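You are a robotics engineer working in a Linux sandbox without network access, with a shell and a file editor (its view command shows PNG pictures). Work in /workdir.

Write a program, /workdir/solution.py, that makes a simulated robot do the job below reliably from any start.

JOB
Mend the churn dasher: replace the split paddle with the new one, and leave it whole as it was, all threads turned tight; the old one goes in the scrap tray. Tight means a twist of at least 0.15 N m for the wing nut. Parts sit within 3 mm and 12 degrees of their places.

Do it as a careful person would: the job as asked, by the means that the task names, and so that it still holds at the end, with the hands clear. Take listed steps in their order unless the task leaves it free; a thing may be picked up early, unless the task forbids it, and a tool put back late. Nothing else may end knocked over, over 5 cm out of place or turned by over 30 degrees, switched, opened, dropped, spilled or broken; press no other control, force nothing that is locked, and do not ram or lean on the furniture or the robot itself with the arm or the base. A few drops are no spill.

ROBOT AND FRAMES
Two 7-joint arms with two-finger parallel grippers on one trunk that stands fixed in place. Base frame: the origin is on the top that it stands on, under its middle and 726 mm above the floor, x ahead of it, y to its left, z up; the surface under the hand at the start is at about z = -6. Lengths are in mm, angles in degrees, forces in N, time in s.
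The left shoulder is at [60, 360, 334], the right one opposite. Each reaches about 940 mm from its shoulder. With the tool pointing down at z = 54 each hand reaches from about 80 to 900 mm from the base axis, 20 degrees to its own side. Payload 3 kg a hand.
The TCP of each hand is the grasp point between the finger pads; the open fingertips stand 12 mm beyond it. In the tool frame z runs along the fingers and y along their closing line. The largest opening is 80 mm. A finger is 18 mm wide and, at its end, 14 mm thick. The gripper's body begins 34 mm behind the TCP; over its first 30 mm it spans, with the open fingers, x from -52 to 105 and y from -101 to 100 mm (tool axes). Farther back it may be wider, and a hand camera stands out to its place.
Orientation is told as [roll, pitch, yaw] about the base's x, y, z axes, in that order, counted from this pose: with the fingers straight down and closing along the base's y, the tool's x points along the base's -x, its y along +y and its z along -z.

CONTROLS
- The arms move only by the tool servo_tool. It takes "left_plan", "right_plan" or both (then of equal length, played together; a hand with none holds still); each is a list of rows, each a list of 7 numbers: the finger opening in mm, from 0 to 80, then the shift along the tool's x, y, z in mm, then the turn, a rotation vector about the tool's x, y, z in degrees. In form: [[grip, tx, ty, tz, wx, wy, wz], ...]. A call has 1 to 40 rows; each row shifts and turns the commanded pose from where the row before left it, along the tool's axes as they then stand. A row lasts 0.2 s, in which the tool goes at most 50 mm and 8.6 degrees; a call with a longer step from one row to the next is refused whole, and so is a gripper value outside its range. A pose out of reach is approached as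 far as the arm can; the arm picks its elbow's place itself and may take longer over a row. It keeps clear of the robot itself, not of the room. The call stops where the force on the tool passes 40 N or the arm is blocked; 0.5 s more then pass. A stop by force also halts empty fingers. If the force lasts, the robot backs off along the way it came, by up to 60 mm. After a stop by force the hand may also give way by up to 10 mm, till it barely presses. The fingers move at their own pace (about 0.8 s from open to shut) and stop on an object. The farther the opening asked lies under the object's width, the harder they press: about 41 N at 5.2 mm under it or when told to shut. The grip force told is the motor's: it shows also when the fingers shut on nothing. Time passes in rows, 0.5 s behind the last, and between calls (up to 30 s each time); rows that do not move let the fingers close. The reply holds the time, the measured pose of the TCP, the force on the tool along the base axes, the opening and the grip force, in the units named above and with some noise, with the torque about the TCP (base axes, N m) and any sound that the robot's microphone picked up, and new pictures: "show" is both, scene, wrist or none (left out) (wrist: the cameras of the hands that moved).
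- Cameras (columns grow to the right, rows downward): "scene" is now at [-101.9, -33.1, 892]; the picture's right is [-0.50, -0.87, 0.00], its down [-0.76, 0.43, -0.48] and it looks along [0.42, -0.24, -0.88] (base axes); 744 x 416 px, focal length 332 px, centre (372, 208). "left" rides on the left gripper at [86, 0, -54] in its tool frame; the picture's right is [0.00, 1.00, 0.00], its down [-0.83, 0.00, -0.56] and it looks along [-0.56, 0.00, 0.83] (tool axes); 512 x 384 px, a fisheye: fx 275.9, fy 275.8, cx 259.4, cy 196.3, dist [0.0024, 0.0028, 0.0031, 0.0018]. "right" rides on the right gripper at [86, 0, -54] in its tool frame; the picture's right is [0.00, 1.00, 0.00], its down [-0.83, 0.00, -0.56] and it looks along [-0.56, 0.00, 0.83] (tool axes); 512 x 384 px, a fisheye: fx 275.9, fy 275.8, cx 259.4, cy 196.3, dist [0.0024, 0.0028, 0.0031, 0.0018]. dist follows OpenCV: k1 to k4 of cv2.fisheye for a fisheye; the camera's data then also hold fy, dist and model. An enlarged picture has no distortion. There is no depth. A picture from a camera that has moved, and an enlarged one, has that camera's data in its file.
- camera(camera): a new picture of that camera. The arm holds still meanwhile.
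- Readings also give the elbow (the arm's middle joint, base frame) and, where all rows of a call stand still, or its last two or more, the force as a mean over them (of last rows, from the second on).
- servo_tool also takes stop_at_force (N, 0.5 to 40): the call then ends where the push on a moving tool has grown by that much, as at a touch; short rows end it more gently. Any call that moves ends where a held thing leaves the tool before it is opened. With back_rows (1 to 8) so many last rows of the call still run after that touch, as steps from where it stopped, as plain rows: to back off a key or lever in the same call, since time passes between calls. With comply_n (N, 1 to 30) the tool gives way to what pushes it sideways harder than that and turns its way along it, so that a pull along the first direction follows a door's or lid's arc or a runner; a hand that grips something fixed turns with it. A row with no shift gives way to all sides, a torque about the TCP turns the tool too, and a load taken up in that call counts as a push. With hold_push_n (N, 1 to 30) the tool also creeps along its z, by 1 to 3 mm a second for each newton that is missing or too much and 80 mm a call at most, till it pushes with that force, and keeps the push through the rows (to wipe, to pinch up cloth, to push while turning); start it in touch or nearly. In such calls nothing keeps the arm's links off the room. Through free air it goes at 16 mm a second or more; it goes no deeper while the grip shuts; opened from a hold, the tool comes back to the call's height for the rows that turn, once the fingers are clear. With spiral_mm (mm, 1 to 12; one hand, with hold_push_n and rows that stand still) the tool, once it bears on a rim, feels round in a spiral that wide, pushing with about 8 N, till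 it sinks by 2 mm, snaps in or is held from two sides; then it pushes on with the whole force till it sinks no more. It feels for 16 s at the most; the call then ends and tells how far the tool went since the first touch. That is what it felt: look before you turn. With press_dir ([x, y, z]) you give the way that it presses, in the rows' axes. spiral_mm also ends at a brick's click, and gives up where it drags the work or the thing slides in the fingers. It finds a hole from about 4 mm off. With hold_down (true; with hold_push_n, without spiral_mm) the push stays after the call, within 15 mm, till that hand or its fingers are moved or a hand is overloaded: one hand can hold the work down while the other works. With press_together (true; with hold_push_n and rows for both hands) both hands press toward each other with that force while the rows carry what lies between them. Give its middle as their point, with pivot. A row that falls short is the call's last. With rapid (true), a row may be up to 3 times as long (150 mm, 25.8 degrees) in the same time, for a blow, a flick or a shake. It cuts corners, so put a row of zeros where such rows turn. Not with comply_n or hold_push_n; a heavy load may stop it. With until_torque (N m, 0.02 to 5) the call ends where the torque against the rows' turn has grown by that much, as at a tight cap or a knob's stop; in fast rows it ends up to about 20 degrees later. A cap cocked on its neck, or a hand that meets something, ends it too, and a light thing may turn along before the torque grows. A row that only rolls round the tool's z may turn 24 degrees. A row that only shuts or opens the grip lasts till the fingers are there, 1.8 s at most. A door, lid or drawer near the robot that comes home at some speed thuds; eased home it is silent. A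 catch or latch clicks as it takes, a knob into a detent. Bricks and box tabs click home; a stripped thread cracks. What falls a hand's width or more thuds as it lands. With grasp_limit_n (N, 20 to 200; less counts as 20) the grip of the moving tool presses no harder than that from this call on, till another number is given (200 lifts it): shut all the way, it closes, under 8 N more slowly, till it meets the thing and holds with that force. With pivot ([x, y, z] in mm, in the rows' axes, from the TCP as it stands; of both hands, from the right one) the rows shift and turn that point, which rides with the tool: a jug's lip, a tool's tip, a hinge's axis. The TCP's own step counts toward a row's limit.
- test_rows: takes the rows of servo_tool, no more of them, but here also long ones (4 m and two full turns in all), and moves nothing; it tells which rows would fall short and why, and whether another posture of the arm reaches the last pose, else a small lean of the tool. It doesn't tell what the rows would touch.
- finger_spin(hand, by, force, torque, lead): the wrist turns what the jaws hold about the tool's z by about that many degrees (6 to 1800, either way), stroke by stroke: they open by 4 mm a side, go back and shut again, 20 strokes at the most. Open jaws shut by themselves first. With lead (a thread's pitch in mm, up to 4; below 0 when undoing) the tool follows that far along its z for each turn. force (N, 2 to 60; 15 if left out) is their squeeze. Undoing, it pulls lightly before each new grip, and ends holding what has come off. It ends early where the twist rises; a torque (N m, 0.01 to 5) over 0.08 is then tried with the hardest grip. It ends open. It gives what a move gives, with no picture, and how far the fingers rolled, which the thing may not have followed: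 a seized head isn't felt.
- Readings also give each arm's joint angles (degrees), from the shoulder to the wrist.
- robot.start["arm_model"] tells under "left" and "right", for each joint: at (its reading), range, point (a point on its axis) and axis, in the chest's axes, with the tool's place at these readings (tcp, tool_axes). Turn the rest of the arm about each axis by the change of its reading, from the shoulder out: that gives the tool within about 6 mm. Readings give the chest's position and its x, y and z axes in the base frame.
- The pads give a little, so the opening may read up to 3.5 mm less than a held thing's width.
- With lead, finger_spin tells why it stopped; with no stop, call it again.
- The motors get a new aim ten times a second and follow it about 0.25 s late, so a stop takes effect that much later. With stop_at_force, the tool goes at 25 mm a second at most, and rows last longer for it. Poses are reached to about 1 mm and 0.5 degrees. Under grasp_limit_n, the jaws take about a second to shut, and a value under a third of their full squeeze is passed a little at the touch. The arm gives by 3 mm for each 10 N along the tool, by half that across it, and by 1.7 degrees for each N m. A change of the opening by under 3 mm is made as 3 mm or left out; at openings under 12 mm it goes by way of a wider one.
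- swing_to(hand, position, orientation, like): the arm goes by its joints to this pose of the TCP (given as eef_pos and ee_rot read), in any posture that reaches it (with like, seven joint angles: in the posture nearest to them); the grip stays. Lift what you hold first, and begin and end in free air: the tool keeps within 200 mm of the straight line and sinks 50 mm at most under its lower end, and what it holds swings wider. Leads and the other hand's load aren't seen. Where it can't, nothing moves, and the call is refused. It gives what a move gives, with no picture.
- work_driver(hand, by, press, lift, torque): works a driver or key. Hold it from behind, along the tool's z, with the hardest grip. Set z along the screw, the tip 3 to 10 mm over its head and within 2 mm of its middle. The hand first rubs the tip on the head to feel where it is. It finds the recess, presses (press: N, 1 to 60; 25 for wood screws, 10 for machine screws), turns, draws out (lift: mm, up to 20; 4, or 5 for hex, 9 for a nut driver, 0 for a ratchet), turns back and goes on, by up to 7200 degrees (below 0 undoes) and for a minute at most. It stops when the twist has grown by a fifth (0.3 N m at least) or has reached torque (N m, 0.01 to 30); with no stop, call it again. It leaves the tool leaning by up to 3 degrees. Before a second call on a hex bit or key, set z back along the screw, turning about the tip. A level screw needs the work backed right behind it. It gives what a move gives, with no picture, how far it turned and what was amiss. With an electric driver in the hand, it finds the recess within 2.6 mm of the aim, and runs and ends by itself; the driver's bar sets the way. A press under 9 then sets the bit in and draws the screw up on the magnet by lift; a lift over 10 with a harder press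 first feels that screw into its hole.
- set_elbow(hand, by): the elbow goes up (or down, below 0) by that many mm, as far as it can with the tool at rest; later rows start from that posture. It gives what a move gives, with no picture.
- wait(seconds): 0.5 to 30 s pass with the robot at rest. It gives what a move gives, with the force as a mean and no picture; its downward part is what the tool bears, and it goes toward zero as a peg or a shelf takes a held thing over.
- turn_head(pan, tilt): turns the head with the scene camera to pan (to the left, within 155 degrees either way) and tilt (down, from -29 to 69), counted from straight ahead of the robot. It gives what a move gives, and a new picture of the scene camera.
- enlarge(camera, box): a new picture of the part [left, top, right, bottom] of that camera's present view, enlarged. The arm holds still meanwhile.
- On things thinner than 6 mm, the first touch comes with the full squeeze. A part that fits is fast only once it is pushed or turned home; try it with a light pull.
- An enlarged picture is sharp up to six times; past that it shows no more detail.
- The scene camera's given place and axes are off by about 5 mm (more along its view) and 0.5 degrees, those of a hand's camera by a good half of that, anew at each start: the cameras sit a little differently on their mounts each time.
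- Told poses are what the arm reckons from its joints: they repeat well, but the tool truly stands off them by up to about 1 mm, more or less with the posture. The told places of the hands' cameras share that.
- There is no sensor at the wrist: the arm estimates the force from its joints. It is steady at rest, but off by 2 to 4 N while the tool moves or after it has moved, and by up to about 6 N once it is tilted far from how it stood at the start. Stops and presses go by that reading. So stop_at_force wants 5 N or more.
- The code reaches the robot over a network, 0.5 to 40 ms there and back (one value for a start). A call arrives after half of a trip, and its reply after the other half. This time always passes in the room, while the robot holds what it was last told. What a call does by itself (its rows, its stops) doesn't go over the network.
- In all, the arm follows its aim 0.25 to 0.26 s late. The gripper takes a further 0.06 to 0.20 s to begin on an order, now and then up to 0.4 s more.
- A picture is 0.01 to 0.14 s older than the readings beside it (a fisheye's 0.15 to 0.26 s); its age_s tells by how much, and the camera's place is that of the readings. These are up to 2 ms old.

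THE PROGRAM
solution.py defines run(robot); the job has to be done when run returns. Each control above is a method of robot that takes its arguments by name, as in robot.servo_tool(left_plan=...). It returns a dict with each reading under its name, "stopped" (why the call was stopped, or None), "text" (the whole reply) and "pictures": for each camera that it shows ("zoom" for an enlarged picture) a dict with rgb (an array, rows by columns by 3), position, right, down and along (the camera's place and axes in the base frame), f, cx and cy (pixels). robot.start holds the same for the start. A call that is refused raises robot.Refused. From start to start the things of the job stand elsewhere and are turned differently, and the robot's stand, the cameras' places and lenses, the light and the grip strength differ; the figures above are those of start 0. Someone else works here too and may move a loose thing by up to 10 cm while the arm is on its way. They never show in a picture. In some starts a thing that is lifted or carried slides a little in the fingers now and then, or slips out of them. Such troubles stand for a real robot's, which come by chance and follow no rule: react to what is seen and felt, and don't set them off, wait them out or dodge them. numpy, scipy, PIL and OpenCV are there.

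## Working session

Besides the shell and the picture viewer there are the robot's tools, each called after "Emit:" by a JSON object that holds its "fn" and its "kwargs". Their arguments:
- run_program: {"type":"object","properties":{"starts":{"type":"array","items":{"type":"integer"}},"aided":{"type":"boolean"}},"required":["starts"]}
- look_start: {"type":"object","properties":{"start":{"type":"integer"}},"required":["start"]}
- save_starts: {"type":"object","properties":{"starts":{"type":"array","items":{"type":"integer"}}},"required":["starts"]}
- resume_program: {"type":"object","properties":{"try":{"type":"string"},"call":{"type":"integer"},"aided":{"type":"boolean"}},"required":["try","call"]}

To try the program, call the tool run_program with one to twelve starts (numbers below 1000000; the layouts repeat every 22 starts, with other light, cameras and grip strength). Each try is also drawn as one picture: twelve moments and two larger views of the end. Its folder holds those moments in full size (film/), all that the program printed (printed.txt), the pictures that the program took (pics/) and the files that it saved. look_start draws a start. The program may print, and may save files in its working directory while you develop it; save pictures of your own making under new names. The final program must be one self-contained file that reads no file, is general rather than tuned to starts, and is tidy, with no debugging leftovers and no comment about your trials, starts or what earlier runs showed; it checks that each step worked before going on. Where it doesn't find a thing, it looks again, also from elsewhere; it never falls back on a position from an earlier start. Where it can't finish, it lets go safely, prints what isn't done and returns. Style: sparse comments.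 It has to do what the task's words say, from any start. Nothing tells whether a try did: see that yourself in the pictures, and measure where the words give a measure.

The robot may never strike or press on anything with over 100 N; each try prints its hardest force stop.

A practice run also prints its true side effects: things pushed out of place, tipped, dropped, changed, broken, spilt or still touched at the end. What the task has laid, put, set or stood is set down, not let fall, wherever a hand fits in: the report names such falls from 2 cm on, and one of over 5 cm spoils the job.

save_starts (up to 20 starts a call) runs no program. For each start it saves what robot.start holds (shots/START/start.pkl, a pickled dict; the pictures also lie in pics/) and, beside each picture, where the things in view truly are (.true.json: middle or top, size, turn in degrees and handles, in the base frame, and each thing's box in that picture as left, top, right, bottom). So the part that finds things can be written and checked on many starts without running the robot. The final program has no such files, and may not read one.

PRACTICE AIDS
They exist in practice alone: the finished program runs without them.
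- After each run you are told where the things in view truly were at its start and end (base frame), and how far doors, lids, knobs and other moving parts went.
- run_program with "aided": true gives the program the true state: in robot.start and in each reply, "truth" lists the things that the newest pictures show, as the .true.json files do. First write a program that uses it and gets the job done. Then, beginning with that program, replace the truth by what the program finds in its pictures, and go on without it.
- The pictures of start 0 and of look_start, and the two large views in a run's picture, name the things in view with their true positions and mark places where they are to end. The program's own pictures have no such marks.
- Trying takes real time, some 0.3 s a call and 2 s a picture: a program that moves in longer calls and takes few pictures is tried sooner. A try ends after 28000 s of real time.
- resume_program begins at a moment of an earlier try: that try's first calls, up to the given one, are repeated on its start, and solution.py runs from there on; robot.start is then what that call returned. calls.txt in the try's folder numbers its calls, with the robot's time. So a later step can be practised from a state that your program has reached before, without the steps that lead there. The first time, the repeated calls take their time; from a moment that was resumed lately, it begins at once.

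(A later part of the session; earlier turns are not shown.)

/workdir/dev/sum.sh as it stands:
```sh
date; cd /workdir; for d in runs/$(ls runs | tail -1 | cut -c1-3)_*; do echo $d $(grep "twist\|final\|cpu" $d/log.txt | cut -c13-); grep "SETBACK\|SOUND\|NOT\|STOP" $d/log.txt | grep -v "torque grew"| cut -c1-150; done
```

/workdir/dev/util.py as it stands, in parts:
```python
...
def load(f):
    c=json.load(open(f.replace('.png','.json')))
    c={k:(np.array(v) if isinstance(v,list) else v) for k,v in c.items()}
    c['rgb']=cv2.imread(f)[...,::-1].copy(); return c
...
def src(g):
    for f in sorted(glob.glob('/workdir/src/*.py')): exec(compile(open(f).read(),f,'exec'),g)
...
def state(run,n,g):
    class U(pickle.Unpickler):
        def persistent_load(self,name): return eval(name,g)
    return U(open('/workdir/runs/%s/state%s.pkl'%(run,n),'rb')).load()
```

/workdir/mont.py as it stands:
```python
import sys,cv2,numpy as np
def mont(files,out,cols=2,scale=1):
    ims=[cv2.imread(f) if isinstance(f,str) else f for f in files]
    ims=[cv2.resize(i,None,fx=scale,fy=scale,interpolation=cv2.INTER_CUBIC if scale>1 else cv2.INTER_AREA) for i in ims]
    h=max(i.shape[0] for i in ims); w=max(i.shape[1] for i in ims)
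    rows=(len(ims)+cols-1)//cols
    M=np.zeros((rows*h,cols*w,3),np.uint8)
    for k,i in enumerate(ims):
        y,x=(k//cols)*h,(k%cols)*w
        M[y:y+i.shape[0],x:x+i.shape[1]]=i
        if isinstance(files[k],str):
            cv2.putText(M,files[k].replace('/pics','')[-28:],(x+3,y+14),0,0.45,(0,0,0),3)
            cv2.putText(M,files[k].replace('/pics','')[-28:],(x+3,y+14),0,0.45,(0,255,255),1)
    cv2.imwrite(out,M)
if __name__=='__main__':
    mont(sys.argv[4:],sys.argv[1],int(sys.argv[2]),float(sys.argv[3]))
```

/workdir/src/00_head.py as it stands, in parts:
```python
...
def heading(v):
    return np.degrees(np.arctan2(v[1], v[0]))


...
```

Emit:
{"fn": "run_program", "kwargs": {"starts": [140,162,28,160,107,21,6,17,8,122], "aided": true}}

```text
start 140: the program ran to its end; ended at 351 s after 257 calls; force stops 0; side effects: none; picture: runs/052_start140/film.png
truly, at the start (base frame, mm): paddle middle [363.0, 231.0, 15.0], turned -111.0 degrees; spacer middle [242.0, 414.0, 120.0], turned -88.0 degrees; paddle middle [242.0, 414.0, 145.0], turned 2.0 degrees; brass collar middle [242.0, 414.0, 167.0], turned -88.0 degrees; wing nut middle [242.0, 414.0, 181.0], turned -88.0 degrees; split paddle middle [242.0, 414.0, 95.0], turned -88.0 degrees; dash scrap top [216.0, -168.0, 1.0], turned -76.0 degrees; leaflet middle [560.0, 235.0, 130.0], turned -75.0 degrees
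truly, at the end (base frame, mm): paddle middle [363.0, 231.0, 15.0], turned -111.0 degrees; spacer middle [242.0, 414.0, 120.0], turned -88.0 degrees; paddle middle [242.0, 414.0, 145.0], turned 2.0 degrees; brass collar middle [242.0, 414.0, 167.0], turned -88.0 degrees; wing nut middle [242.0, 414.0, 181.0], turned -88.0 degrees; split paddle middle [242.0, 414.0, 95.0], turned -88.0 degrees; dash scrap top [216.0, -168.0, 1.0], turned -76.0 degrees
Trying again: the right arm fell short.
Trying again: the right arm fell short.
Trying again: the right arm fell short.
Trying again: the right arm fell short.
Trying again: the right arm fell short.
Trying again: the right arm fell short.
Trying again: the right arm fell short.
Trying again: the right arm fell short.
Trying again: the right arm fell short.
Trying again: the right arm fell short.
Trying again: the right arm fell short.
Trying again: the right arm fell short.
Trying again: the right arm fell short.
Trying again: the right arm fell short.
Trying again: the right arm fell short.
Trying again: the right arm fell short.
Trying again: the right arm fell short.
Trying again: the right arm fell short.
Trying again: the right arm fell short.
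Trying again: the right arm fell short.
Trying again: the right arm fell short.
Trying again: the right arm fell short.
Trying again: the right arm fell short.
Trying again: the right arm fell short.
Trying again: the right arm fell short.
Trying again: the right arm fell short.
Stopped: the right arm fell short. Not done: put the split paddle in the scrap tray, fit the new paddle, tighten the wing nut, check the dasher.

start 162: the program ran to its end; ended at 319 s after 247 calls; force stops 0; side effects: none; picture: runs/052_start162/film.png
truly, at the start (base frame, mm): paddle middle [363.0, 231.0, 16.0], turned -111.0 degrees; spacer middle [242.0, 414.0, 121.0], turned -88.0 degrees; paddle middle [242.0, 414.0, 146.0], turned 2.0 degrees; brass collar middle [242.0, 414.0, 168.0], turned -88.0 degrees; wing nut middle [242.0, 414.0, 182.0], turned -88.0 degrees; split paddle middle [242.0, 414.0, 96.0], turned -88.0 degrees; dash scrap top [216.0, -168.0, 2.0], turned -76.0 degrees; leaflet middle [560.0, 235.0, 131.0], turned -75.0 degrees
truly, at the end (base frame, mm): paddle middle [363.0, 231.0, 16.0], turned -111.0 degrees; spacer middle [242.0, 414.0, 121.0], turned -88.0 degrees; paddle middle [242.0, 414.0, 146.0], turned 2.0 degrees; brass collar middle [242.0, 414.0, 168.0], turned -88.0 degrees; wing nut middle [242.0, 414.0, 182.0], turned -88.0 degrees; split paddle middle [242.0, 414.0, 96.0], turned -88.0 degrees; dash scrap top [216.0, -168.0, 2.0], turned -76.0 degrees
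Trying again: the right arm fell short.
Trying again: the right arm fell short.
Trying again: the right arm fell short.
Trying again: the right arm fell short.
Trying again: the right arm fell short.
Trying again: the right arm fell short.
Trying again: the right arm fell short.
Trying again: the right arm fell short.
Trying again: the right arm fell short.
Trying again: the right arm fell short.
Trying again: the right arm fell short.
Trying again: the right arm fell short.
Trying again: the right arm fell short.
Trying again: the right arm fell short.
Trying again: the right arm fell short.
Trying again: the right arm fell short.
Trying again: the right arm fell short.
Trying again: the right arm fell short.
Trying again: the right arm fell short.
Trying again: the right arm fell short.
Trying again: the right arm fell short.
Trying again: the right arm fell short.
Trying again: the right arm fell short.
Trying again: the right arm fell short.
Trying again: the right arm fell short.
Trying again: the right arm fell short.
Stopped: the right arm fell short. Not done: put the split paddle in the scrap tray, fit the new paddle, tighten the wing nut, check the dasher.

start 28: the program ran to its end; ended at 738 s after 497 calls; force stops 0; side effects: none; picture: runs/052_start28/film.png
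truly, at the start (base frame, mm): paddle middle [570.0, 290.0, 10.0], turned 160.0 degrees; spacer middle [753.0, 395.0, 115.0], turned -135.0 degrees; paddle middle [753.0, 395.0, 139.0], turned -45.0 degrees; brass collar middle [753.0, 395.0, 161.0], turned -135.0 degrees; wing nut middle [753.0, 395.0, 175.0], turned -135.0 degrees; split paddle middle [753.0, 395.0, 90.0], turned -135.0 degrees; dash scrap top [467.0, 50.0, -4.0], turned -118.0 degrees; scrap tray middle [467.0, 50.0, 9.0], turned -118.0 degrees; leaflet middle [828.0, 64.0, 124.0], turned -121.0 degrees
truly, at the end (base frame, mm): paddle middle [753.0, 396.0, 90.0], turned -135.0 degrees; spacer middle [754.0, 396.0, 115.0], turned 136.0 degrees; paddle middle [753.0, 395.0, 140.0], turned -41.0 degrees; brass collar middle [753.0, 396.0, 162.0], turned -143.0 degrees; wing nut middle [753.0, 395.0, 176.0], turned -99.0 degrees; split paddle middle [468.0, 50.0, 14.0], turned -118.0 degrees; dash scrap top [467.0, 50.0, -4.0], turned -118.0 degrees
Trying again: the upper paddle slipped out of the fingers.
Trying again: the upper paddle slipped out of the fingers.
The dasher is mended and the split paddle is in the scrap tray.

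start 160: the program ran to its end; ended at 680 s after 457 calls; force stops 0; side effects: none; picture: runs/052_start160/film.png
truly, at the start (base frame, mm): paddle middle [570.0, 290.0, 8.0], turned 160.0 degrees; spacer middle [753.0, 395.0, 113.0], turned -135.0 degrees; paddle middle [753.0, 395.0, 138.0], turned -45.0 degrees; brass collar middle [753.0, 395.0, 160.0], turned -135.0 degrees; wing nut middle [753.0, 395.0, 174.0], turned -135.0 degrees; split paddle middle [753.0, 395.0, 88.0], turned -135.0 degrees; dash scrap top [467.0, 50.0, -6.0], turned -118.0 degrees; scrap tray middle [467.0, 50.0, 8.0], turned -118.0 degrees
truly, at the end (base frame, mm): paddle middle [753.0, 395.0, 88.0], turned -137.0 degrees; spacer middle [753.0, 395.0, 113.0], turned 174.0 degrees; paddle middle [753.0, 395.0, 138.0], turned -47.0 degrees; brass collar middle [753.0, 395.0, 160.0], turned -163.0 degrees; wing nut middle [753.0, 395.0, 174.0], turned -60.0 degrees; split paddle middle [466.0, 48.0, 12.0], turned -119.0 degrees; dash scrap top [467.0, 50.0, -6.0], turned -118.0 degrees
Trying again: the spacer slipped out of the fingers.
The dasher is mended and the split paddle is in the scrap tray.

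start 107: the program ran to its end; ended at 855 s after 574 calls; force stops 0; side effects: none; picture: runs/052_start107/film.png
truly, at the start (base frame, mm): paddle middle [89.0, 19.0, 17.0], turned 107.0 degrees; spacer middle [271.0, 268.0, 122.0], turned -93.0 degrees; paddle middle [271.0, 268.0, 147.0], turned -3.0 degrees; brass collar middle [271.0, 268.0, 169.0], turned -93.0 degrees; wing nut middle [271.0, 268.0, 183.0], turned -93.0 degrees; split paddle middle [271.0, 268.0, 97.0], turned -93.0 degrees; dash scrap top [264.0, -321.0, 3.0], turned -128.0 degrees; leaflet middle [602.0, 129.0, 132.0], turned -96.0 degrees
truly, at the end (base frame, mm): paddle middle [271.0, 268.0, 97.0], turned -93.0 degrees; spacer middle [271.0, 267.0, 122.0], turned -156.0 degrees; paddle middle [271.0, 268.0, 147.0], turned 1.0 degrees; brass collar middle [271.0, 267.0, 169.0], turned -143.0 degrees; wing nut middle [377.0, 114.0, 9.0], turned -4.0 degrees; split paddle middle [276.0, -305.0, 21.0], turned 55.0 degrees; dash scrap top [264.0, -321.0, 3.0], turned -128.0 degrees
Stopped: no hand gets a good hold of the wing nut. Not done: fit the wing nut, tighten the wing nut, check the dasher.

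start 21: the program ran to its end; ended at 249 s after 160 calls; force stops 3, the hardest at 63 N; side effects: none; picture: runs/052_start21/film.png
truly, at the start (base frame, mm): paddle middle [107.0, 36.0, 14.0], turned -8.0 degrees; spacer middle [70.0, -153.0, 119.0], turned 88.0 degrees; paddle middle [70.0, -153.0, 144.0], turned 178.0 degrees; brass collar middle [70.0, -153.0, 166.0], turned 88.0 degrees; wing nut middle [70.0, -153.0, 180.0], turned 88.0 degrees; split paddle middle [70.0, -153.0, 94.0], turned 88.0 degrees; dash scrap top [216.0, 279.0, 0.0], turned 85.0 degrees
truly, at the end (base frame, mm): paddle middle [107.0, 36.0, 14.0], turned -8.0 degrees; spacer middle [70.0, -153.0, 119.0], turned 88.0 degrees; paddle middle [70.0, -153.0, 144.0], turned 177.0 degrees; brass collar middle [265.0, 89.0, 0.0], turned 96.0 degrees; split paddle middle [70.0, -153.0, 94.0], turned 88.0 degrees; dash scrap top [216.0, 279.0, 0.0], turned 85.0 degrees
Stopped: the left hand is caught. Not done: put the split paddle in the scrap tray, fit the new paddle, fit the upper paddle, fit the brass collar, fit the wing nut, tighten the wing nut, check the dasher.

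start 6: the program ran to its end; ended at 777 s after 493 calls; force stops 0; side effects: none; picture: runs/052_start6/film.png
truly, at the start (base frame, mm): paddle middle [203.0, -280.0, 12.0], turned -110.0 degrees; paddle middle [97.0, -97.0, 142.0], turned 45.0 degrees; brass collar middle [97.0, -97.0, 164.0], turned -45.0 degrees; wing nut middle [97.0, -97.0, 178.0], turned -45.0 degrees; split paddle middle [97.0, -97.0, 92.0], turned -45.0 degrees; dash scrap top [442.0, -383.0, -2.0], turned -28.0 degrees; leaflet middle [429.0, -21.0, 127.0], turned -31.0 degrees
truly, at the end (base frame, mm): paddle middle [97.0, -97.0, 92.0], turned 135.0 degrees; spacer middle [97.0, -96.0, 117.0], turned -46.0 degrees; paddle middle [97.0, -97.0, 142.0], turned 48.0 degrees; brass collar middle [97.0, -97.0, 164.0], turned -66.0 degrees; wing nut middle [97.0, -97.0, 178.0], turned -110.0 degrees; split paddle middle [442.0, -383.0, 16.0], turned 153.0 degrees; dash scrap top [442.0, -383.0, -2.0], turned -28.0 degrees
Trying again: the left arm fell short.
Trying again: the left arm has no room to go on from here.
The dasher is mended and the split paddle is in the scrap tray.

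start 17: the program ran to its end; ended at 656 s after 442 calls; force stops 0; side effects: none; picture: runs/052_start17/film.png
truly, at the start (base frame, mm): paddle middle [285.0, -162.0, 18.0], turned 124.0 degrees; spacer middle [124.0, -99.0, 123.0], turned -39.0 degrees; paddle middle [124.0, -99.0, 148.0], turned 51.0 degrees; brass collar middle [124.0, -99.0, 170.0], turned -39.0 degrees; wing nut middle [124.0, -99.0, 184.0], turned -39.0 degrees; split paddle middle [124.0, -99.0, 98.0], turned -39.0 degrees; dash scrap top [547.0, -372.0, 4.0], turned -53.0 degrees; leaflet middle [552.0, 10.0, 133.0], turned -39.0 degrees
truly, at the end (base frame, mm): paddle middle [124.0, -99.0, 98.0], turned 139.0 degrees; spacer middle [124.0, -99.0, 123.0], turned -13.0 degrees; paddle middle [124.0, -99.0, 148.0], turned 49.0 degrees; brass collar middle [125.0, -99.0, 170.0], turned -41.0 degrees; wing nut middle [124.0, -99.0, 184.0], turned 105.0 degrees; split paddle middle [547.0, -373.0, 22.0], turned 127.0 degrees; dash scrap top [547.0, -372.0, 4.0], turned -53.0 degrees
The dasher is mended and the split paddle is in the scrap tray.

start 8: the program ran to its end; ended at 706 s after 476 calls; force stops 0; side effects: none; picture: runs/052_start8/film.png
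truly, at the start (base frame, mm): paddle middle [321.0, -140.0, 12.0], turned -66.0 degrees; paddle middle [106.0, -96.0, 142.0], turned 47.0 degrees; brass collar middle [106.0, -96.0, 164.0], turned -43.0 degrees; wing nut middle [106.0, -96.0, 178.0], turned -43.0 degrees; split paddle middle [106.0, -96.0, 92.0], turned -43.0 degrees; dash scrap top [499.0, -526.0, -2.0], turned -31.0 degrees; leaflet middle [457.0, 3.0, 126.0], turned -30.0 degrees; scrap tray middle [499.0, -526.0, 11.0], turned -31.0 degrees
truly, at the end (base frame, mm): paddle middle [106.0, -96.0, 92.0], turned -45.0 degrees; spacer middle [106.0, -96.0, 117.0], turned -160.0 degrees; paddle middle [106.0, -96.0, 142.0], turned 44.0 degrees; brass collar middle [105.0, -96.0, 163.0], turned 48.0 degrees; wing nut middle [106.0, -96.0, 177.0], turned 31.0 degrees; split paddle middle [499.0, -525.0, 16.0], turned -31.0 degrees; dash scrap top [499.0, -526.0, -2.0], turned -31.0 degrees
The dasher is mended and the split paddle is in the scrap tray.

start 122: the program ran to its end; ended at 527 s after 326 calls; force stops 0; side effects: none; picture: runs/052_start122/film.png
truly, at the start (base frame, mm): paddle middle [346.0, 255.0, 9.0], turned 98.0 degrees; spacer middle [235.0, 298.0, 114.0], turned -96.0 degrees; paddle middle [235.0, 298.0, 139.0], turned -6.0 degrees; brass collar middle [235.0, 298.0, 161.0], turned -96.0 degrees; wing nut middle [235.0, 298.0, 175.0], turned -96.0 degrees; split paddle middle [235.0, 298.0, 89.0], turned -96.0 degrees; dash scrap top [183.0, -99.0, -5.0], turned -82.0 degrees; leaflet middle [625.0, 139.0, 124.0], turned -99.0 degrees
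truly, at the end (base frame, mm): paddle middle [236.0, 298.0, 89.0], turned 84.0 degrees; spacer middle [236.0, 298.0, 114.0], turned -97.0 degrees; paddle middle [236.0, 297.0, 139.0], turned -2.0 degrees; brass collar middle [271.0, 67.0, -5.0], turned -141.0 degrees; wing nut middle [379.0, 95.0, 1.0], turned 41.0 degrees; split paddle middle [183.0, -99.0, 13.0], turned -47.0 degrees; dash scrap top [183.0, -99.0, -5.0], turned -82.0 degrees
Trying again: no hand can bring the brass collar to its place.
Trying again: no hand can bring the brass collar to its place.
Trying again: no hand can bring the brass collar to its place.
Trying again: no hand can bring the brass collar to its place.
Trying again: no hand can bring the brass collar to its place.
Trying again: no hand can bring the brass collar to its place.
Trying again: no hand can bring the brass collar to its place.
Trying again: no hand can bring the brass collar to its place.
Trying again: no hand can bring the brass collar to its place.
Trying again: no hand can bring the brass collar to its place.
Trying again: no hand can bring the brass collar to its place.
Trying again: no hand can bring the brass collar to its place.
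Trying again: no hand can bring the brass collar to its place.
Trying again: no hand can bring the brass collar to its place.
Trying again: no hand can bring the brass collar to its place.
Trying again: no hand can bring the brass collar to its place.
Trying again: no hand can bring the brass collar to its place.
Trying again: no hand can bring the brass collar to its place.
Trying again: no hand can bring the brass collar to its place.
Trying again: no hand can bring the brass collar to its place.
Trying again: no hand can bring the brass collar to its place.
Trying again: no hand can bring the brass collar to its place.
Trying again: no hand can bring the brass collar to its place.
Trying again: no hand can bring the brass collar to its place.
Trying again: no hand can bring the brass collar to its place.
Trying again: no hand can bring the brass collar to its place.
Stopped: no hand can bring the brass collar to its place. Not done: fit the brass collar, fit the wing nut, tighten the wing nut, check the dasher.
```

```bash
cd /workdir; sh dev/sum.sh
```

```text
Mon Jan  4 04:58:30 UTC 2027
runs/052_start107 cpu 68.06
runs/052_start122 cpu 148.77
 491.3 #323 SETBACK no hand can bring the brass collar to its place
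 491.3 #323 SETBACK no hand can bring the brass collar to its place
 491.3 #323 SETBACK no hand can bring the brass collar to its place
 491.3 #323 SETBACK no hand can bring the brass collar to its place
 491.3 #323 SETBACK no hand can bring the brass collar to its place
 491.3 #323 SETBACK no hand can bring the brass collar to its place
 491.3 #323 SETBACK no hand can bring the brass collar to its place
 491.3 #323 SETBACK no hand can bring the brass collar to its place
 491.3 #323 SETBACK no hand can bring the brass collar to its place
 491.3 #323 SETBACK no hand can bring the brass collar to its place
 491.3 #323 SETBACK no hand can bring the brass collar to its place
 491.3 #323 SETBACK no hand can bring the brass collar to its place
 491.3 #323 SETBACK no hand can bring the brass collar to its place
 491.3 #323 SETBACK no hand can bring the brass collar to its place
 491.3 #323 SETBACK no hand can bring the brass collar to its place
 491.3 #323 SETBACK no hand can bring the brass collar to its place
 491.3 #323 SETBACK no hand can bring the brass collar to its place
 491.3 #323 SETBACK no hand can bring the brass collar to its place
 491.3 #323 SETBACK no hand can bring the brass collar to its place
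 491.3 #323 SETBACK no hand can bring the brass collar to its place
 491.3 #323 SETBACK no hand can bring the brass collar to its place
 491.3 #323 SETBACK no hand can bring the brass collar to its place
 491.3 #323 SETBACK no hand can bring the brass collar to its place
 491.3 #323 SETBACK no hand can bring the brass collar to its place
 491.3 #323 SETBACK no hand can bring the brass collar to its place
 491.3 #323 SETBACK no hand can bring the brass collar to its place
runs/052_start140 cpu 47.5
  58.5 #31 SETBACK the right arm fell short
  66.0 #38 SETBACK the right arm fell short
  76.5 #46 SETBACK the right arm fell short
  86.6 #54 SETBACK the right arm fell short
  99.0 #62 SETBACK the right arm fell short
 110.9 #70 SETBACK the right arm fell short
 140.3 #86 SETBACK the right arm fell short
 148.7 #94 SETBACK the right arm fell short
 156.3 #102 SETBACK the right arm fell short
 167.6 #111 SETBACK the right arm fell short
 177.8 #119 SETBACK the right arm fell short
 187.9 #127 SETBACK the right arm fell short
 199.8 #136 SETBACK the right arm fell short
 208.8 #144 SETBACK the right arm fell short
 217.3 #152 SETBACK the right arm fell short
 230.4 #162 SETBACK the right arm fell short
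 241.4 #171 SETBACK the right arm fell short
 251.0 #179 SETBACK the right arm fell short
 261.1 #188 SETBACK the right arm fell short
 270.3 #196 SETBACK the right arm fell short
 279.0 #204 SETBACK the right arm fell short
 288.1 #212 SETBACK the right arm fell short
 298.4 #220 SETBACK the right arm fell short
 309.3 #229 SETBACK the right arm fell short
 337.9 #246 SETBACK the right arm fell short
 345.8 #254 SETBACK the right arm fell short
runs/052_start160 twist 0.48 0.5 final rise -0.02 cpu 51.22
 376.6 #248 STOP servo_tool stopped in row 7 (left hand): the held thing left the tool; the commanded pose is now the measured one
 376.6 #248 SETBACK the spacer slipped out of the fingers
runs/052_start162 cpu 46.82
  59.4 #32 SETBACK the right arm fell short
  66.8 #39 SETBACK the right arm fell short
  78.0 #47 SETBACK the right arm fell short
  89.5 #55 SETBACK the right arm fell short
  96.9 #62 SETBACK the right arm fell short
 120.7 #76 SETBACK the right arm fell short
 133.0 #86 SETBACK the right arm fell short
 141.8 #94 SETBACK the right arm fell short
 149.2 #102 SETBACK the right arm fell short
 161.2 #111 SETBACK the right arm fell short
 170.1 #119 SETBACK the right arm fell short
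 177.5 #126 SETBACK the right arm fell short
 187.1 #134 SETBACK the right arm fell short
 196.0 #142 SETBACK the right arm fell short
 203.4 #149 SETBACK the right arm fell short
 215.9 #159 SETBACK the right arm fell short
 223.9 #167 SETBACK the right arm fell short
 231.2 #175 SETBACK the right arm fell short
 243.0 #184 SETBACK the right arm fell short
 251.9 #192 SETBACK the right arm fell short
 259.1 #199 SETBACK the right arm fell short
 269.1 #207 SETBACK the right arm fell short
 277.9 #215 SETBACK the right arm fell short
 285.1 #222 SETBACK the right arm fell short
 295.4 #231 SETBACK the right arm fell short
 303.7 #239 SETBACK the right arm fell short
runs/052_start17 twist 0.42 0.44 final rise -0.38 cpu 40.74
runs/052_start21 cpu 30.93
 236.8 #150 STOP servo_tool stopped in row 8 (left hand): the held thing left the tool; the commanded pose is now the measured one
 240.0 #153 STOP swing_to stopped (left hand): the force on the tool passed its limit at 48 N (the readings are from after the stop); the commanded po
 241.4 #154 STOP swing_to stopped (left hand): the force on the tool passed its limit at 48 N (the readings are from after the stop); the commanded po
 242.7 #155 STOP swing_to stopped (left hand): the force on the tool passed its limit at 63 N (the readings are from after the stop); the commanded po
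runs/052_start28 twist 0.86 0.79 final rise -0.6 cpu 68.92
 425.9 #276 STOP swing_to stopped (left hand): the held thing left the tool; the commanded pose is now the measured one
 425.9 #276 SETBACK the upper paddle slipped out of the fingers
 453.5 #298 STOP servo_tool stopped in row 7 (left hand): the held thing left the tool; the commanded pose is now the measured one
 453.5 #298 SETBACK the upper paddle slipped out of the fingers
runs/052_start6 twist 0.44 0.43 final rise 0.25 cpu 70.43
 624.7 #396 SETBACK the left arm fell short
 649.7 #417 SETBACK the left arm has no room to go on from here
runs/052_start8 twist 0.42 0.39 final rise 0.45 cpu 50.04
```

```bash
cd /workdir; cat dev/show.sh; sh dev/show.sh 052_start21 215 250 | cut -c1-260; grep -n "plan" runs/052_start21/log.txt | cut -c1-200
```

```text
# show.sh run from to
awk -v a=$2 -v b=$3 '$1+0>=a && $1+0<=b' /workdir/runs/$1/log.txt | grep -v "swing left\|swing right\|${4:-truth}" | cut -c1-${5:-170}
 215.4 #134 lowered True [ 0.43  0.35 -0.17] [ 1.7  0.8 -0.2]
 221.1 #138 sight brass collar 0.73 [-0.45  0.11  0.17] 0.0
 221.1 #138 plan upper paddle 6.37 left [ 0.  0. 27.] -0.77 [265.14 -19.2   -3.81]
 225.8 #142 shaft 0.57 [  70.22 -152.63   -3.81] 87.91 2
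 225.8 #142 tip 0.59 [ 0.34 -0.13  0.05]
 227.8 #145 shaft 0.61 [  70.07 -152.67   -3.77] 87.87 2
 227.8 #145 tip 0.71 [ 0.4  -0.18  0.09]
 234.8 #149 gripped 20.0 [0.13 0.04 0.68]
 236.8 #150 STOP servo_tool stopped in row 8 (left hand): the held thing left the tool; the commanded pose is now the measured one
 238.7 #152 TROUBLE the left hand is caught
 238.7 #152 plan upper paddle 4.62 left [-0.  0. 27.] -0.77 [265.14 -19.2   -3.68]
 240.0 #153 STOP swing_to stopped (left hand): the force on the tool passed its limit at 48 N (the readings are from after the stop); the commanded pose is now the measur
 240.0 #153 plan upper paddle 4.62 left [-0.  0. 27.] -0.77 [265.14 -19.2   -3.68]
 241.4 #154 STOP swing_to stopped (left hand): the force on the tool passed its limit at 48 N (the readings are from after the stop); the commanded pose is now the measur
 241.4 #154 plan upper paddle 4.62 left [-0.  0. 27.] -0.77 [265.14 -19.2   -3.68]
 242.7 #155 STOP swing_to stopped (left hand): the force on the tool passed its limit at 63 N (the readings are from after the stop); the commanded pose is now the measur
 249.1 #160 cpu 30.93
60: 172.5 #103 plan wing nut 3.63 left [ 0.  0. 14.] -1.0 [ 211.14 -100.2    -3.87]
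69: 188.3 #114 plan brass collar 6.03 left [ 0.  0. 15.] -0.71 [265.14  88.8   -3.87]
87: 221.1 #138 plan upper paddle 6.37 left [ 0.  0. 27.] -0.77 [265.14 -19.2   -3.81]
98: 238.7 #152 plan upper paddle 4.62 left [-0.  0. 27.] -0.77 [265.14 -19.2   -3.68]
100: 240.0 #153 plan upper paddle 4.62 left [-0.  0. 27.] -0.77 [265.14 -19.2   -3.68]
102: 241.4 #154 plan upper paddle 4.62 left [-0.  0. 27.] -0.77 [265.14 -19.2   -3.68]
```

View /workdir/runs/052_start21/film.png

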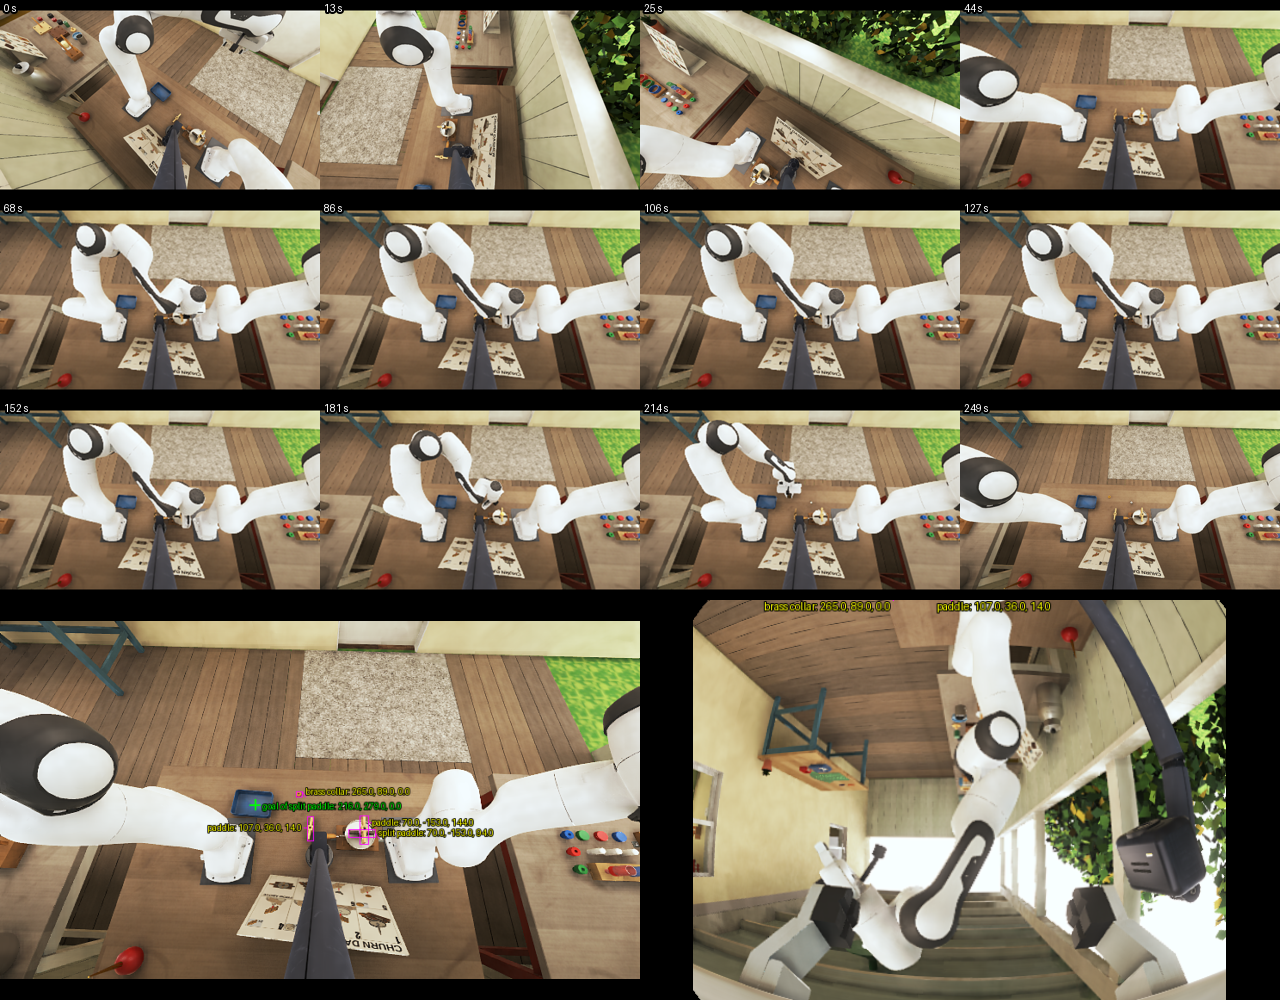

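```bash
cd /workdir; sed -n 148,157p runs/052_start21/calls.txt | cut -c1-400; cat dev/devlog.py; grep -h "left the tool" runs/04*/log.txt | wc -l; grep -h -A1 "left the tool" runs/04*/log.txt runs/03*/log.txt| cut -c1-110 | head -70
```

```text
148 233.1 s servo_tool
149 234.8 s servo_tool
150 236.8 s servo_tool
151 237.7 s servo_tool
152 238.7 s servo_tool
153 240.0 s swing_to
154 241.4 s swing_to
155 242.7 s swing_to
156 243.6 s servo_tool
157 244.7 s servo_tool


def log(*a):
    print("%6.1f" % SPY.get("t", 0), "#%d" % SPY.get("n", 0), *[np.round(x, 2) if isinstance(x, (float, np.floating, np.ndarray)) else x for x in a], file=LOG, flush=True)
    if a[0] in ("SETBACK", "TROUBLE", "DUMP") and SPY.get("dumped") != SPY.get("n"):
        dump()


def dump():
    import pickle, sys
    SPY["dumped"] = SPY.get("n")
    f = sys._getframe(1)
    while f and not isinstance(f.f_locals.get("self", f.f_locals.get("mender")), Mender):
        f = f.f_back
    if f is None:
        return
    class P(pickle.Pickler):
        def persistent_id(self, o):
            if isinstance(o, Spy):
                return "None"
            if callable(o) and getattr(o, "__module__", 0) == dump.__module__ and hasattr(o, "__qualname__"):
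                return o.__qualname__
    try:
        with open("state%d.pkl" % SPY.get("n", 0), "wb") as out:
            P(out).dump(f.f_locals.get("self", f.f_locals.get("mender")))
    except Exception as e:
        log("no dump", e)


class Spy:
    def __init__(self, robot):
        self.robot, self.start, self.Refused = robot, robot.start, robot.Refused

    def __getattr__(self, name):
        def call(**kw):
            SPY["n"] = SPY.get("n", 0) + 1
            try:
                r = getattr(self.robot, name)(**kw)
            except self.Refused as e:
                log("REFUSED", name, str(e)[:200])
                raise
            SPY["t"] = r.get("t", SPY.get("t", 0))
            if r.get("stopped") and "as much as was asked" not in r["stopped"]:
                log("STOP", name, r["stopped"][:160])
            for line in r["text"].splitlines():
                if "sound" in line or "heard" in line:
                    log("SOUND", line)
            if name == "enlarge":
                log("   truth", *["%s %s %s;" % (t["name"][:7], t.get("centre"), t.get("yaw", t.get("turn"))) for t in r.get("truth") or [] if t["name"] != "leaflet"])
            return r
        return call


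LOG, SPY, _run = open("log.txt", "w"), {}, run
np.set_printoptions(suppress=True, linewidth=200)


def run(robot):
    import time
    try:
        _run(Spy(robot))
    finally:
        log("cpu", time.process_time())


_fit = fit


def fit(view, shape, T, ways, blockers=(), rough=False):
    import pickle, sys
    out = _fit(view, shape, T, ways, blockers, rough)
    if not rough:
        with open("fits.pkl", "ab") as f:
            pickle.dump(dict(n=SPY.get("n"), t=SPY.get("t"), cam=view.T, shape=shape.__dict__, T=T, ways=ways, blockers=blockers, out=out, by=sys._getframe(1).f_code.co_name), f)
    return out
4
 488.6 #312 STOP swing_to stopped (left hand): the held thing left the tool; the commanded pose is now the mea
 488.6 #312 SETBACK the upper paddle slipped out of the fingers
--
 438.5 #289 STOP swing_to stopped (right hand): the held thing left the tool; the commanded pose is now the me
 438.5 #289 SETBACK the upper paddle slipped out of the fingers
--
 247.9 #140 STOP servo_tool stopped in row 1 (right hand): the held thing left the tool; the commanded pose is
 250.1 #142 SETBACK the brass collar slipped out of the fingers
--
 209.9 #125 STOP swing_to stopped (left hand): the held thing left the tool; the commanded pose is now the mea
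 209.9 #125 SOUND heard: thud
--
 168.0 #101 STOP swing_to stopped (right hand): the held thing left the tool; the commanded pose is now the me
 168.0 #101 SETBACK the wing nut slipped out of the fingers
--
 479.1 #316 STOP servo_tool stopped in row 7 (right hand): the held thing left the tool; the commanded pose is
 481.5 #317 SETBACK the brass collar slipped out of the fingers
--
 309.4 #193 STOP swing_to stopped (right hand): the held thing left the tool; the commanded pose is now the me
 309.4 #193 SETBACK the split paddle slipped out of the fingers
--
 314.6 #215 STOP swing_to stopped (left hand): the held thing left the tool; the commanded pose is now the mea
 314.6 #215 SOUND heard: thud
--
 165.1 #99 STOP servo_tool stopped in row 7 (left hand): the held thing left the tool; the commanded pose is n
 168.9 #101 SETBACK the wing nut slipped out of the fingers
```

```bash
cd /workdir/dev; cat > t48.py <<'EOF'
from util import *
src(globals())
m=state(sys.argv[1],sys.argv[2],globals()); b=m.bench
for a in b.arms: print(a.name,a.q,a.T[:3,3],a.width,a.force,a.load and a.load.name, a.rest)
for t in b.things: print(t.name, None if t.pose is None else (t.pose[:3,3].round(1), t.pose[:3,2].round(2), round(heading(t.pose[:3,0]))))
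EOF
python3 t48.py 052_start21 152; cd ..; grep -n "plan\|SETBACK" runs/052_start107/log.txt | cut -c1-200;  grep -n "plan" runs/052_start122/log.txt | cut -c1-200; sh dev/show.sh 052_start140 40 70
```

```text
left [ 12.2  32.1  67.9 129.3  12.8  48.1  67.2] [  70.8 -153.2  183.6] 5.5 [-0.5  0.9 -1.2] upper paddle [ 24. -15.   0.  50.   0. 110.   0.]
right [ 83.6 -35.4   0.   60.6   2.1 109.6  -1. ] [  72.3 -178.2  938.7] 80.0 [ 1.9 -2.3  1.1] None [ 86.72664366 -35.           0.          60.           0.         110.           0.        ]
dasher (array([  70.5, -152.8,   -3.7]), array([0., 0., 1.]), 87)
scrap tray (array([211. , 277.1,  -4.1]), array([0., 0., 1.]), 86)
split paddle (array([  70.5, -152.8,   76.3]), array([0., 0., 1.]), 87)
new paddle (array([106.7,  37.2,  -4.1]), array([0., 0., 1.]), 173)
spacer (array([  70.5, -152.8,  112. ]), array([0., 0., 1.]), 87)
upper paddle None
brass collar (array([265.1,  89.2,  -3.9]), array([0., 0., 1.]), 88)
wing nut (array([ 211.3, -100.6,   -4.8]), array([-0.,  0.,  1.]), 38)
50: 159.6 #90 plan wing nut 2.23 right [ 0.  0. 14.] -1.0 [377.41 113.7   -0.65]
59: 175.0 #101 plan brass collar 4.79 right [ 0.  0. 15.] -0.71 [269.41  32.7   -0.65]
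77: 210.7 #125 plan upper paddle 4.99 right [ 0.  0. 29.] -1.0 [404.41 221.7   -0.64]
96: 247.9 #150 plan spacer 5.76 right [ 0.  0. 15.] -0.71 [323.41 -75.3    0.02]
113: 285.0 #173 plan split paddle 8.49 right [29. -0. 28.] -0.71 [ 287.25 -303.77    3.06]
139: 345.4 #206 plan new paddle 9.77 right [ -0. -18.  28.] -0.5 [215.41 -75.3    0.01]
153: 379.3 #228 plan new paddle 6.03 right [27. -0. 28.] -0.91 [271.46 267.37  80.01]
176: 425.0 #258 plan spacer 4.77 right [ 0.  0. 15.] -0.71 [271.74 267.61 115.71]
199: 469.5 #288 plan upper paddle 3.78 right [ 0.  0. 29.] -1.0 [271.99 267.63 129.61]
222: 512.6 #319 plan brass collar 4.14 right [ 0.  0. 15.] -1.0 [296.41  32.7    0.69]
237: 546.2 #342 plan brass collar 3.38 right [ 0.02 -0.04 14.96] -1.0 [296.4   32.7    0.73]
251: 577.0 #364 plan brass collar 3.74 right [ 0.  0. 15.] -0.71 [271.99 267.67 166.19]
274: 613.0 #394 plan wing nut 3.43 right [ 0.01 -0.   14.99] -1.0 [377.42 113.7    0.65]
290: 648.4 #418 plan wing nut 2.66 right [ 0.02 -0.01 14.98] -1.0 [377.44 113.69   0.67]
304: 677.1 #440 plan wing nut 2.67 right [ 0.02 -0.05 14.95] -1.0 [377.44 113.64   0.7 ]
318: 706.0 #462 plan wing nut 2.69 right [ 0.04 -0.02 14.95] -1.0 [377.47 113.67   0.7 ]
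332: 735.0 #484 plan wing nut 2.7 right [ 0.05 -0.06 14.92] -1.0 [377.49 113.63   0.73]
346: 763.6 #506 plan wing nut 2.69 right [ 0.03 -0.06 14.93] -1.0 [377.46 113.63   0.71]
360: 792.3 #528 plan wing nut 2.67 right [ 0.01 -0.06 14.95] -1.0 [377.42 113.64   0.69]
374: 821.4 #550 plan wing nut 2.72 right [ 0.04 -0.05 14.94] -1.0 [377.46 113.65   0.7 ]
50: 144.8 #90 plan wing nut 2.42 right [ 0.  0. 14.] -1.0 [378.93  94.69  -8.7 ]
59: 160.5 #101 plan brass collar 5.98 right [ 0.  0. 15.] -0.71 [270.93  67.69  -8.7 ]
77: 191.8 #125 plan upper paddle 5.57 right [ 0.  0. 29.] -1.0 [135.93  94.69  -8.65]
96: 226.7 #150 plan spacer 6.16 right [ 0.  0. 15.] -0.71 [351.93 -40.31  -8.16]
114: 262.9 #174 plan split paddle 17.75 right [42. -0. 32.] -0.64 [432.93 391.69  -8.13]
134: 324.1 #200 plan split paddle 7.34 right [27. -0. 28.] -0.91 [180.23 -94.56  -4.96]
152: 357.9 #226 plan new paddle 17.0 right [-42.   0.  32.] -0.64 [235.62 297.97  71.88]
179: 409.9 #260 plan spacer 4.28 right [ 0.  0. 15.] -0.71 [235.55 297.98 107.58]
201: 448.3 #289 plan upper paddle 5.38 right [ 0.  0. 29.] -1.0 [235.72 297.82 121.46]
  42.5 #20 locate 0.73 [242.93 413.65  -3.09] -88.35
  43.9 #22 locate 0.73 [242.98 413.62  -3.12] -88.36
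  52.9 #27 shaft 0.72 [242.46 413.69  -3.12] -88.46 3
  52.9 #27 tip 0.0 [0. 0. 0.]
  52.9 #27 nut 0.75 [  0.17  -0.1  173.73] 91.05
  58.5 #31 SETBACK the right arm fell short
  61.4 #34 shaft 0.65 [242.42 413.82  -3.02] -88.39 3
  61.4 #34 tip 0.0 [0. 0. 0.]
  61.4 #34 nut 0.69 [  0.02  -0.02 173.61] -87.43
  66.0 #38 SETBACK the right arm fell short
```

```bash
cd /workdir; ls -d runs/*_start140 runs/*_start162; for r in runs/0[34]*_start140 runs/0[34]*_start162; do echo $r; grep -c SETBACK $r/log.txt; tail -1 $r/printed.txt; done; head -60 runs/052_start140/log.txt | grep -v truth | cut -c1-220; cat dev/t45.py
```

```text
runs/034_start140
runs/038_start140
runs/039_start140
runs/041_start140
runs/041_start162
runs/043_start162
runs/045_start162
runs/052_start140
runs/052_start162
runs/034_start140
26
Stopped: the right arm fell short. Not done: put the split paddle in the scrap tray, fit the new paddle, tighten the wing nut, check the dasher.
runs/038_start140
0
runs/039_start140
0
runs/041_start140
5
The dasher is mended and the split paddle is in the scrap tray.
runs/041_start162
4
The dasher is mended and the split paddle is in the scrap tray.
runs/043_start162
0
runs/045_start162
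0
<run_path>.Setback: the right arm fell short
  16.2 #7 survey 0.7 0.87 0.88 0.96 0.53 0.95
  19.7 #9 dasher [359.48 221.95   0.  ] 0.16
  19.7 #10 dasher [248.16 415.07   0.  ] 0.7
  28.8 #12 spot new paddle scene [369.24 231.45   0.  ] [0. 0. 1.] 0.79
  34.2 #13 swing left [-16.28 -35.     0.    60.     0.   110.     0.  ] 0.58 1.51 [-15.7 -35.    0.   59.9  -0.4 110.1   0.1]
  37.1 #16 calibrate right 0.88 [ 0.73 -2.32  0.17]
  39.8 #17 swing right [ 41.22  16.07   5.61  53.68   4.01  92.04 -42.55] 1.99 2.79 [ 39.7  15.8   7.6  54.2   3.4  91.8 -42.2]
  41.5 #18 swing right [ 59.93  47.44  10.41  56.76   7.51  74.58 -85.  ] 2.09 4.25 [ 58.7  47.4  12.5  57.1   5.9  74.5 -84.2]
  42.5 #20 locate 0.73 [242.93 413.65  -3.09] -88.35
  43.9 #22 locate 0.73 [242.98 413.62  -3.12] -88.36
  48.0 #23 swing left [ -1.3 -35.    0.   60.    0.  110.    0. ] 0.3 0.57 [ -1.3 -34.9   0.   59.8   0.1 110.3   0. ]
  50.6 #24 swing right [ 57.22  64.47  46.79  44.15 -37.65  83.82 -69.17] 0.75 2.95 [ 57.7  64.7  46.4  43.4 -37.3  84.1 -69.6]
  51.8 #25 swing right [ 55.24  73.03  64.11  40.04 -59.46  87.41 -61.  ] 4.46 7.99 [ 55.7  71.3  59.7  40.8 -55.   86.  -61.6]
  52.9 #27 shaft 0.72 [242.46 413.69  -3.12] -88.46 3
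  52.9 #27 tip 0.0 [0. 0. 0.]
  52.9 #27 nut 0.75 [  0.17  -0.1  173.73] 91.05
  58.5 #31 SETBACK the right arm fell short
  60.3 #32 swing right [ 53.63  78.36  78.33  39.36 -73.67  91.74 -29.  ] 3.17 5.27 [ 54.   77.2  75.3  39.3 -70.5  90.8 -29.3]
  61.4 #34 shaft 0.65 [242.42 413.82  -3.02] -88.39 3
  61.4 #34 tip 0.0 [0. 0. 0.]
  61.4 #34 nut 0.69 [  0.02  -0.02 173.61] -87.43
  66.0 #38 SETBACK the right arm fell short
  68.4 #39 swing right [ 53.92  71.05  72.38  39.53 -64.55  94.04 -44.03] 0.55 1.16 [ 54.   71.2  72.8  39.3 -65.1  94.2 -44.3]
  69.5 #40 swing right [ 54.22  76.28  72.82  39.43 -68.14  90.06 -61.  ] 2.24 3.89 [ 54.3  75.4  70.7  39.7 -65.9  89.4 -61.3]
  70.5 #42 shaft 0.69 [242.63 413.86  -3.08] -88.43 3
  70.5 #42 tip 0.0 [0. 0. 0.]
  70.5 #42 nut 0.75 [  0.11  -0.06 173.69] 91.0
  76.5 #46 SETBACK the right arm fell short
  78.9 #47 swing right [ 54.29  75.25  78.79  37.84 -72.33  95.06 -52.15] 1.07 4.4 [ 54.8  75.7  79.7  36.8 -73.4  95.6 -52.7]
  80.5 #48 swing right [ 53.73  78.78  79.31  39.05 -74.69  92.1  -89.  ] 1.71 6.14 [ 53.2  77.9  77.6  40.4 -73.   91.2 -88.6]
  81.6 #50 shaft 0.69 [242.55 413.89  -3.16] -88.43 3
  81.6 #50 tip 0.0 [0. 0. 0.]
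  81.6 #50 nut 0.68 [  0.01  -0.02 173.6 ] 90.77
  86.6 #54 SETBACK the right arm fell short
  89.7 #55 swing right [ 57.38  69.55  69.45  34.14 -62.26  96.56 -94.4 ] 2.06 3.38 [ 57.4  68.9  67.6  34.5 -60.2  95.9 -94.6]
  92.0 #56 swing right [ 54.    77.47  75.87  39.17 -71.22  91.01 -29.  ] 8.07 14.23 [ 55.3  74.5  67.8  38.9 -63.4  88.9 -30. ]
  93.0 #58 shaft 0.67 [242.62 413.78  -3.18] -88.39 3
  93.0 #58 tip 0.0 [0. 0. 0.]
  93.0 #58 nut 0.69 [ -0.01   0.   173.56] -89.48
  99.0 #62 SETBACK the right arm fell short
 100.6 #63 swing right [ 51.83  71.64  95.88  38.8  -82.14 107.03   3.05] 2.78 5.01 [ 51.9  70.5  93.1  38.6 -79.4 106.1   2.7]
 103.5 #64 swing right [ 54.25  76.1   72.33  39.45 -67.66  89.89 -89.  ] 1.86 3.96 [ 54.8  75.6  70.6  38.8 -65.8  89.7 -89.6]
 104.6 #66 shaft 0.69 [242.61 413.86  -3.29] -88.42 3
 104.6 #66 tip 0.0 [0. 0. 0.]
 104.6 #66 nut 0.7 [ -0.01   0.   173.57] 90.75
 110.9 #70 SETBACK the right arm fell short
 113.2 #71 swing left [  4. -15.   0.  50.   0. 110.   0.] 3.6 4.71 [  0.4 -15.2   1.7  50.2   1.5 110.   -0.9]
 116.5 #72 swing right [ 20.1   45.26  92.03  19.   -74.2  116.38  -2.17] 6.6 7.21 [ 20.1  44.   85.7  18.9 -67.6 115.4  -2.7]
from util import *
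src(globals())
m=state(sys.argv[1],sys.argv[2],globals()); b=m.bench; arm=m.arm
print('leaf',[(T[:3,3].round(),round(heading(T[:3,0]))) for T in b.leaflets])
sp=b.space(arm)
for q in [arm.goal,arm.q]:
    c,r,l=arm.kin.balls(np.array(q,float))
    print(np.round(q),arm.kin.frames(np.array(q,float))[-1][0,:3,3].round())
    for name,g in (('robot',distance(c,[*ROBOT_SOLIDS,HEAD])[0]-r),('other',ball_gaps(c,r,*sp.other_balls)[0]),('leaflet',distance(c,b.solids(*b.things))[0]-r),('things',distance(c,[s for t in b.things for s in t.solids()])[0]-r),('table',c[0,:,2]-r-b.table)):
        print('  ',name,[int(g[l==k].min()) for k in range(1,7)])
if len(sys.argv)>3:
    q=arm.kin.follow(arm.q,shifted(arm.T,-float(sys.argv[3])*Z))[0][0]
    c,r,l=arm.kin.balls(q); print(q.round(),arm.T.round(2))
    for t in b.things:
        g=distance(c,t.solids())[0]-r; k=g.argmin(); print(t.name,g[k].round(),l[k],c[0,k].round(),r[k])
    for name,g in (('robot',distance(c,[*ROBOT_SOLIDS,HEAD])[0]-r),('leaflet',distance(c,b.solids(*b.things))[0]-r)):
        k=g[l>0].argmin()+(l==0).sum(); print(name,g[k].round(),l[k],c[0,k].round(),r[k])
```

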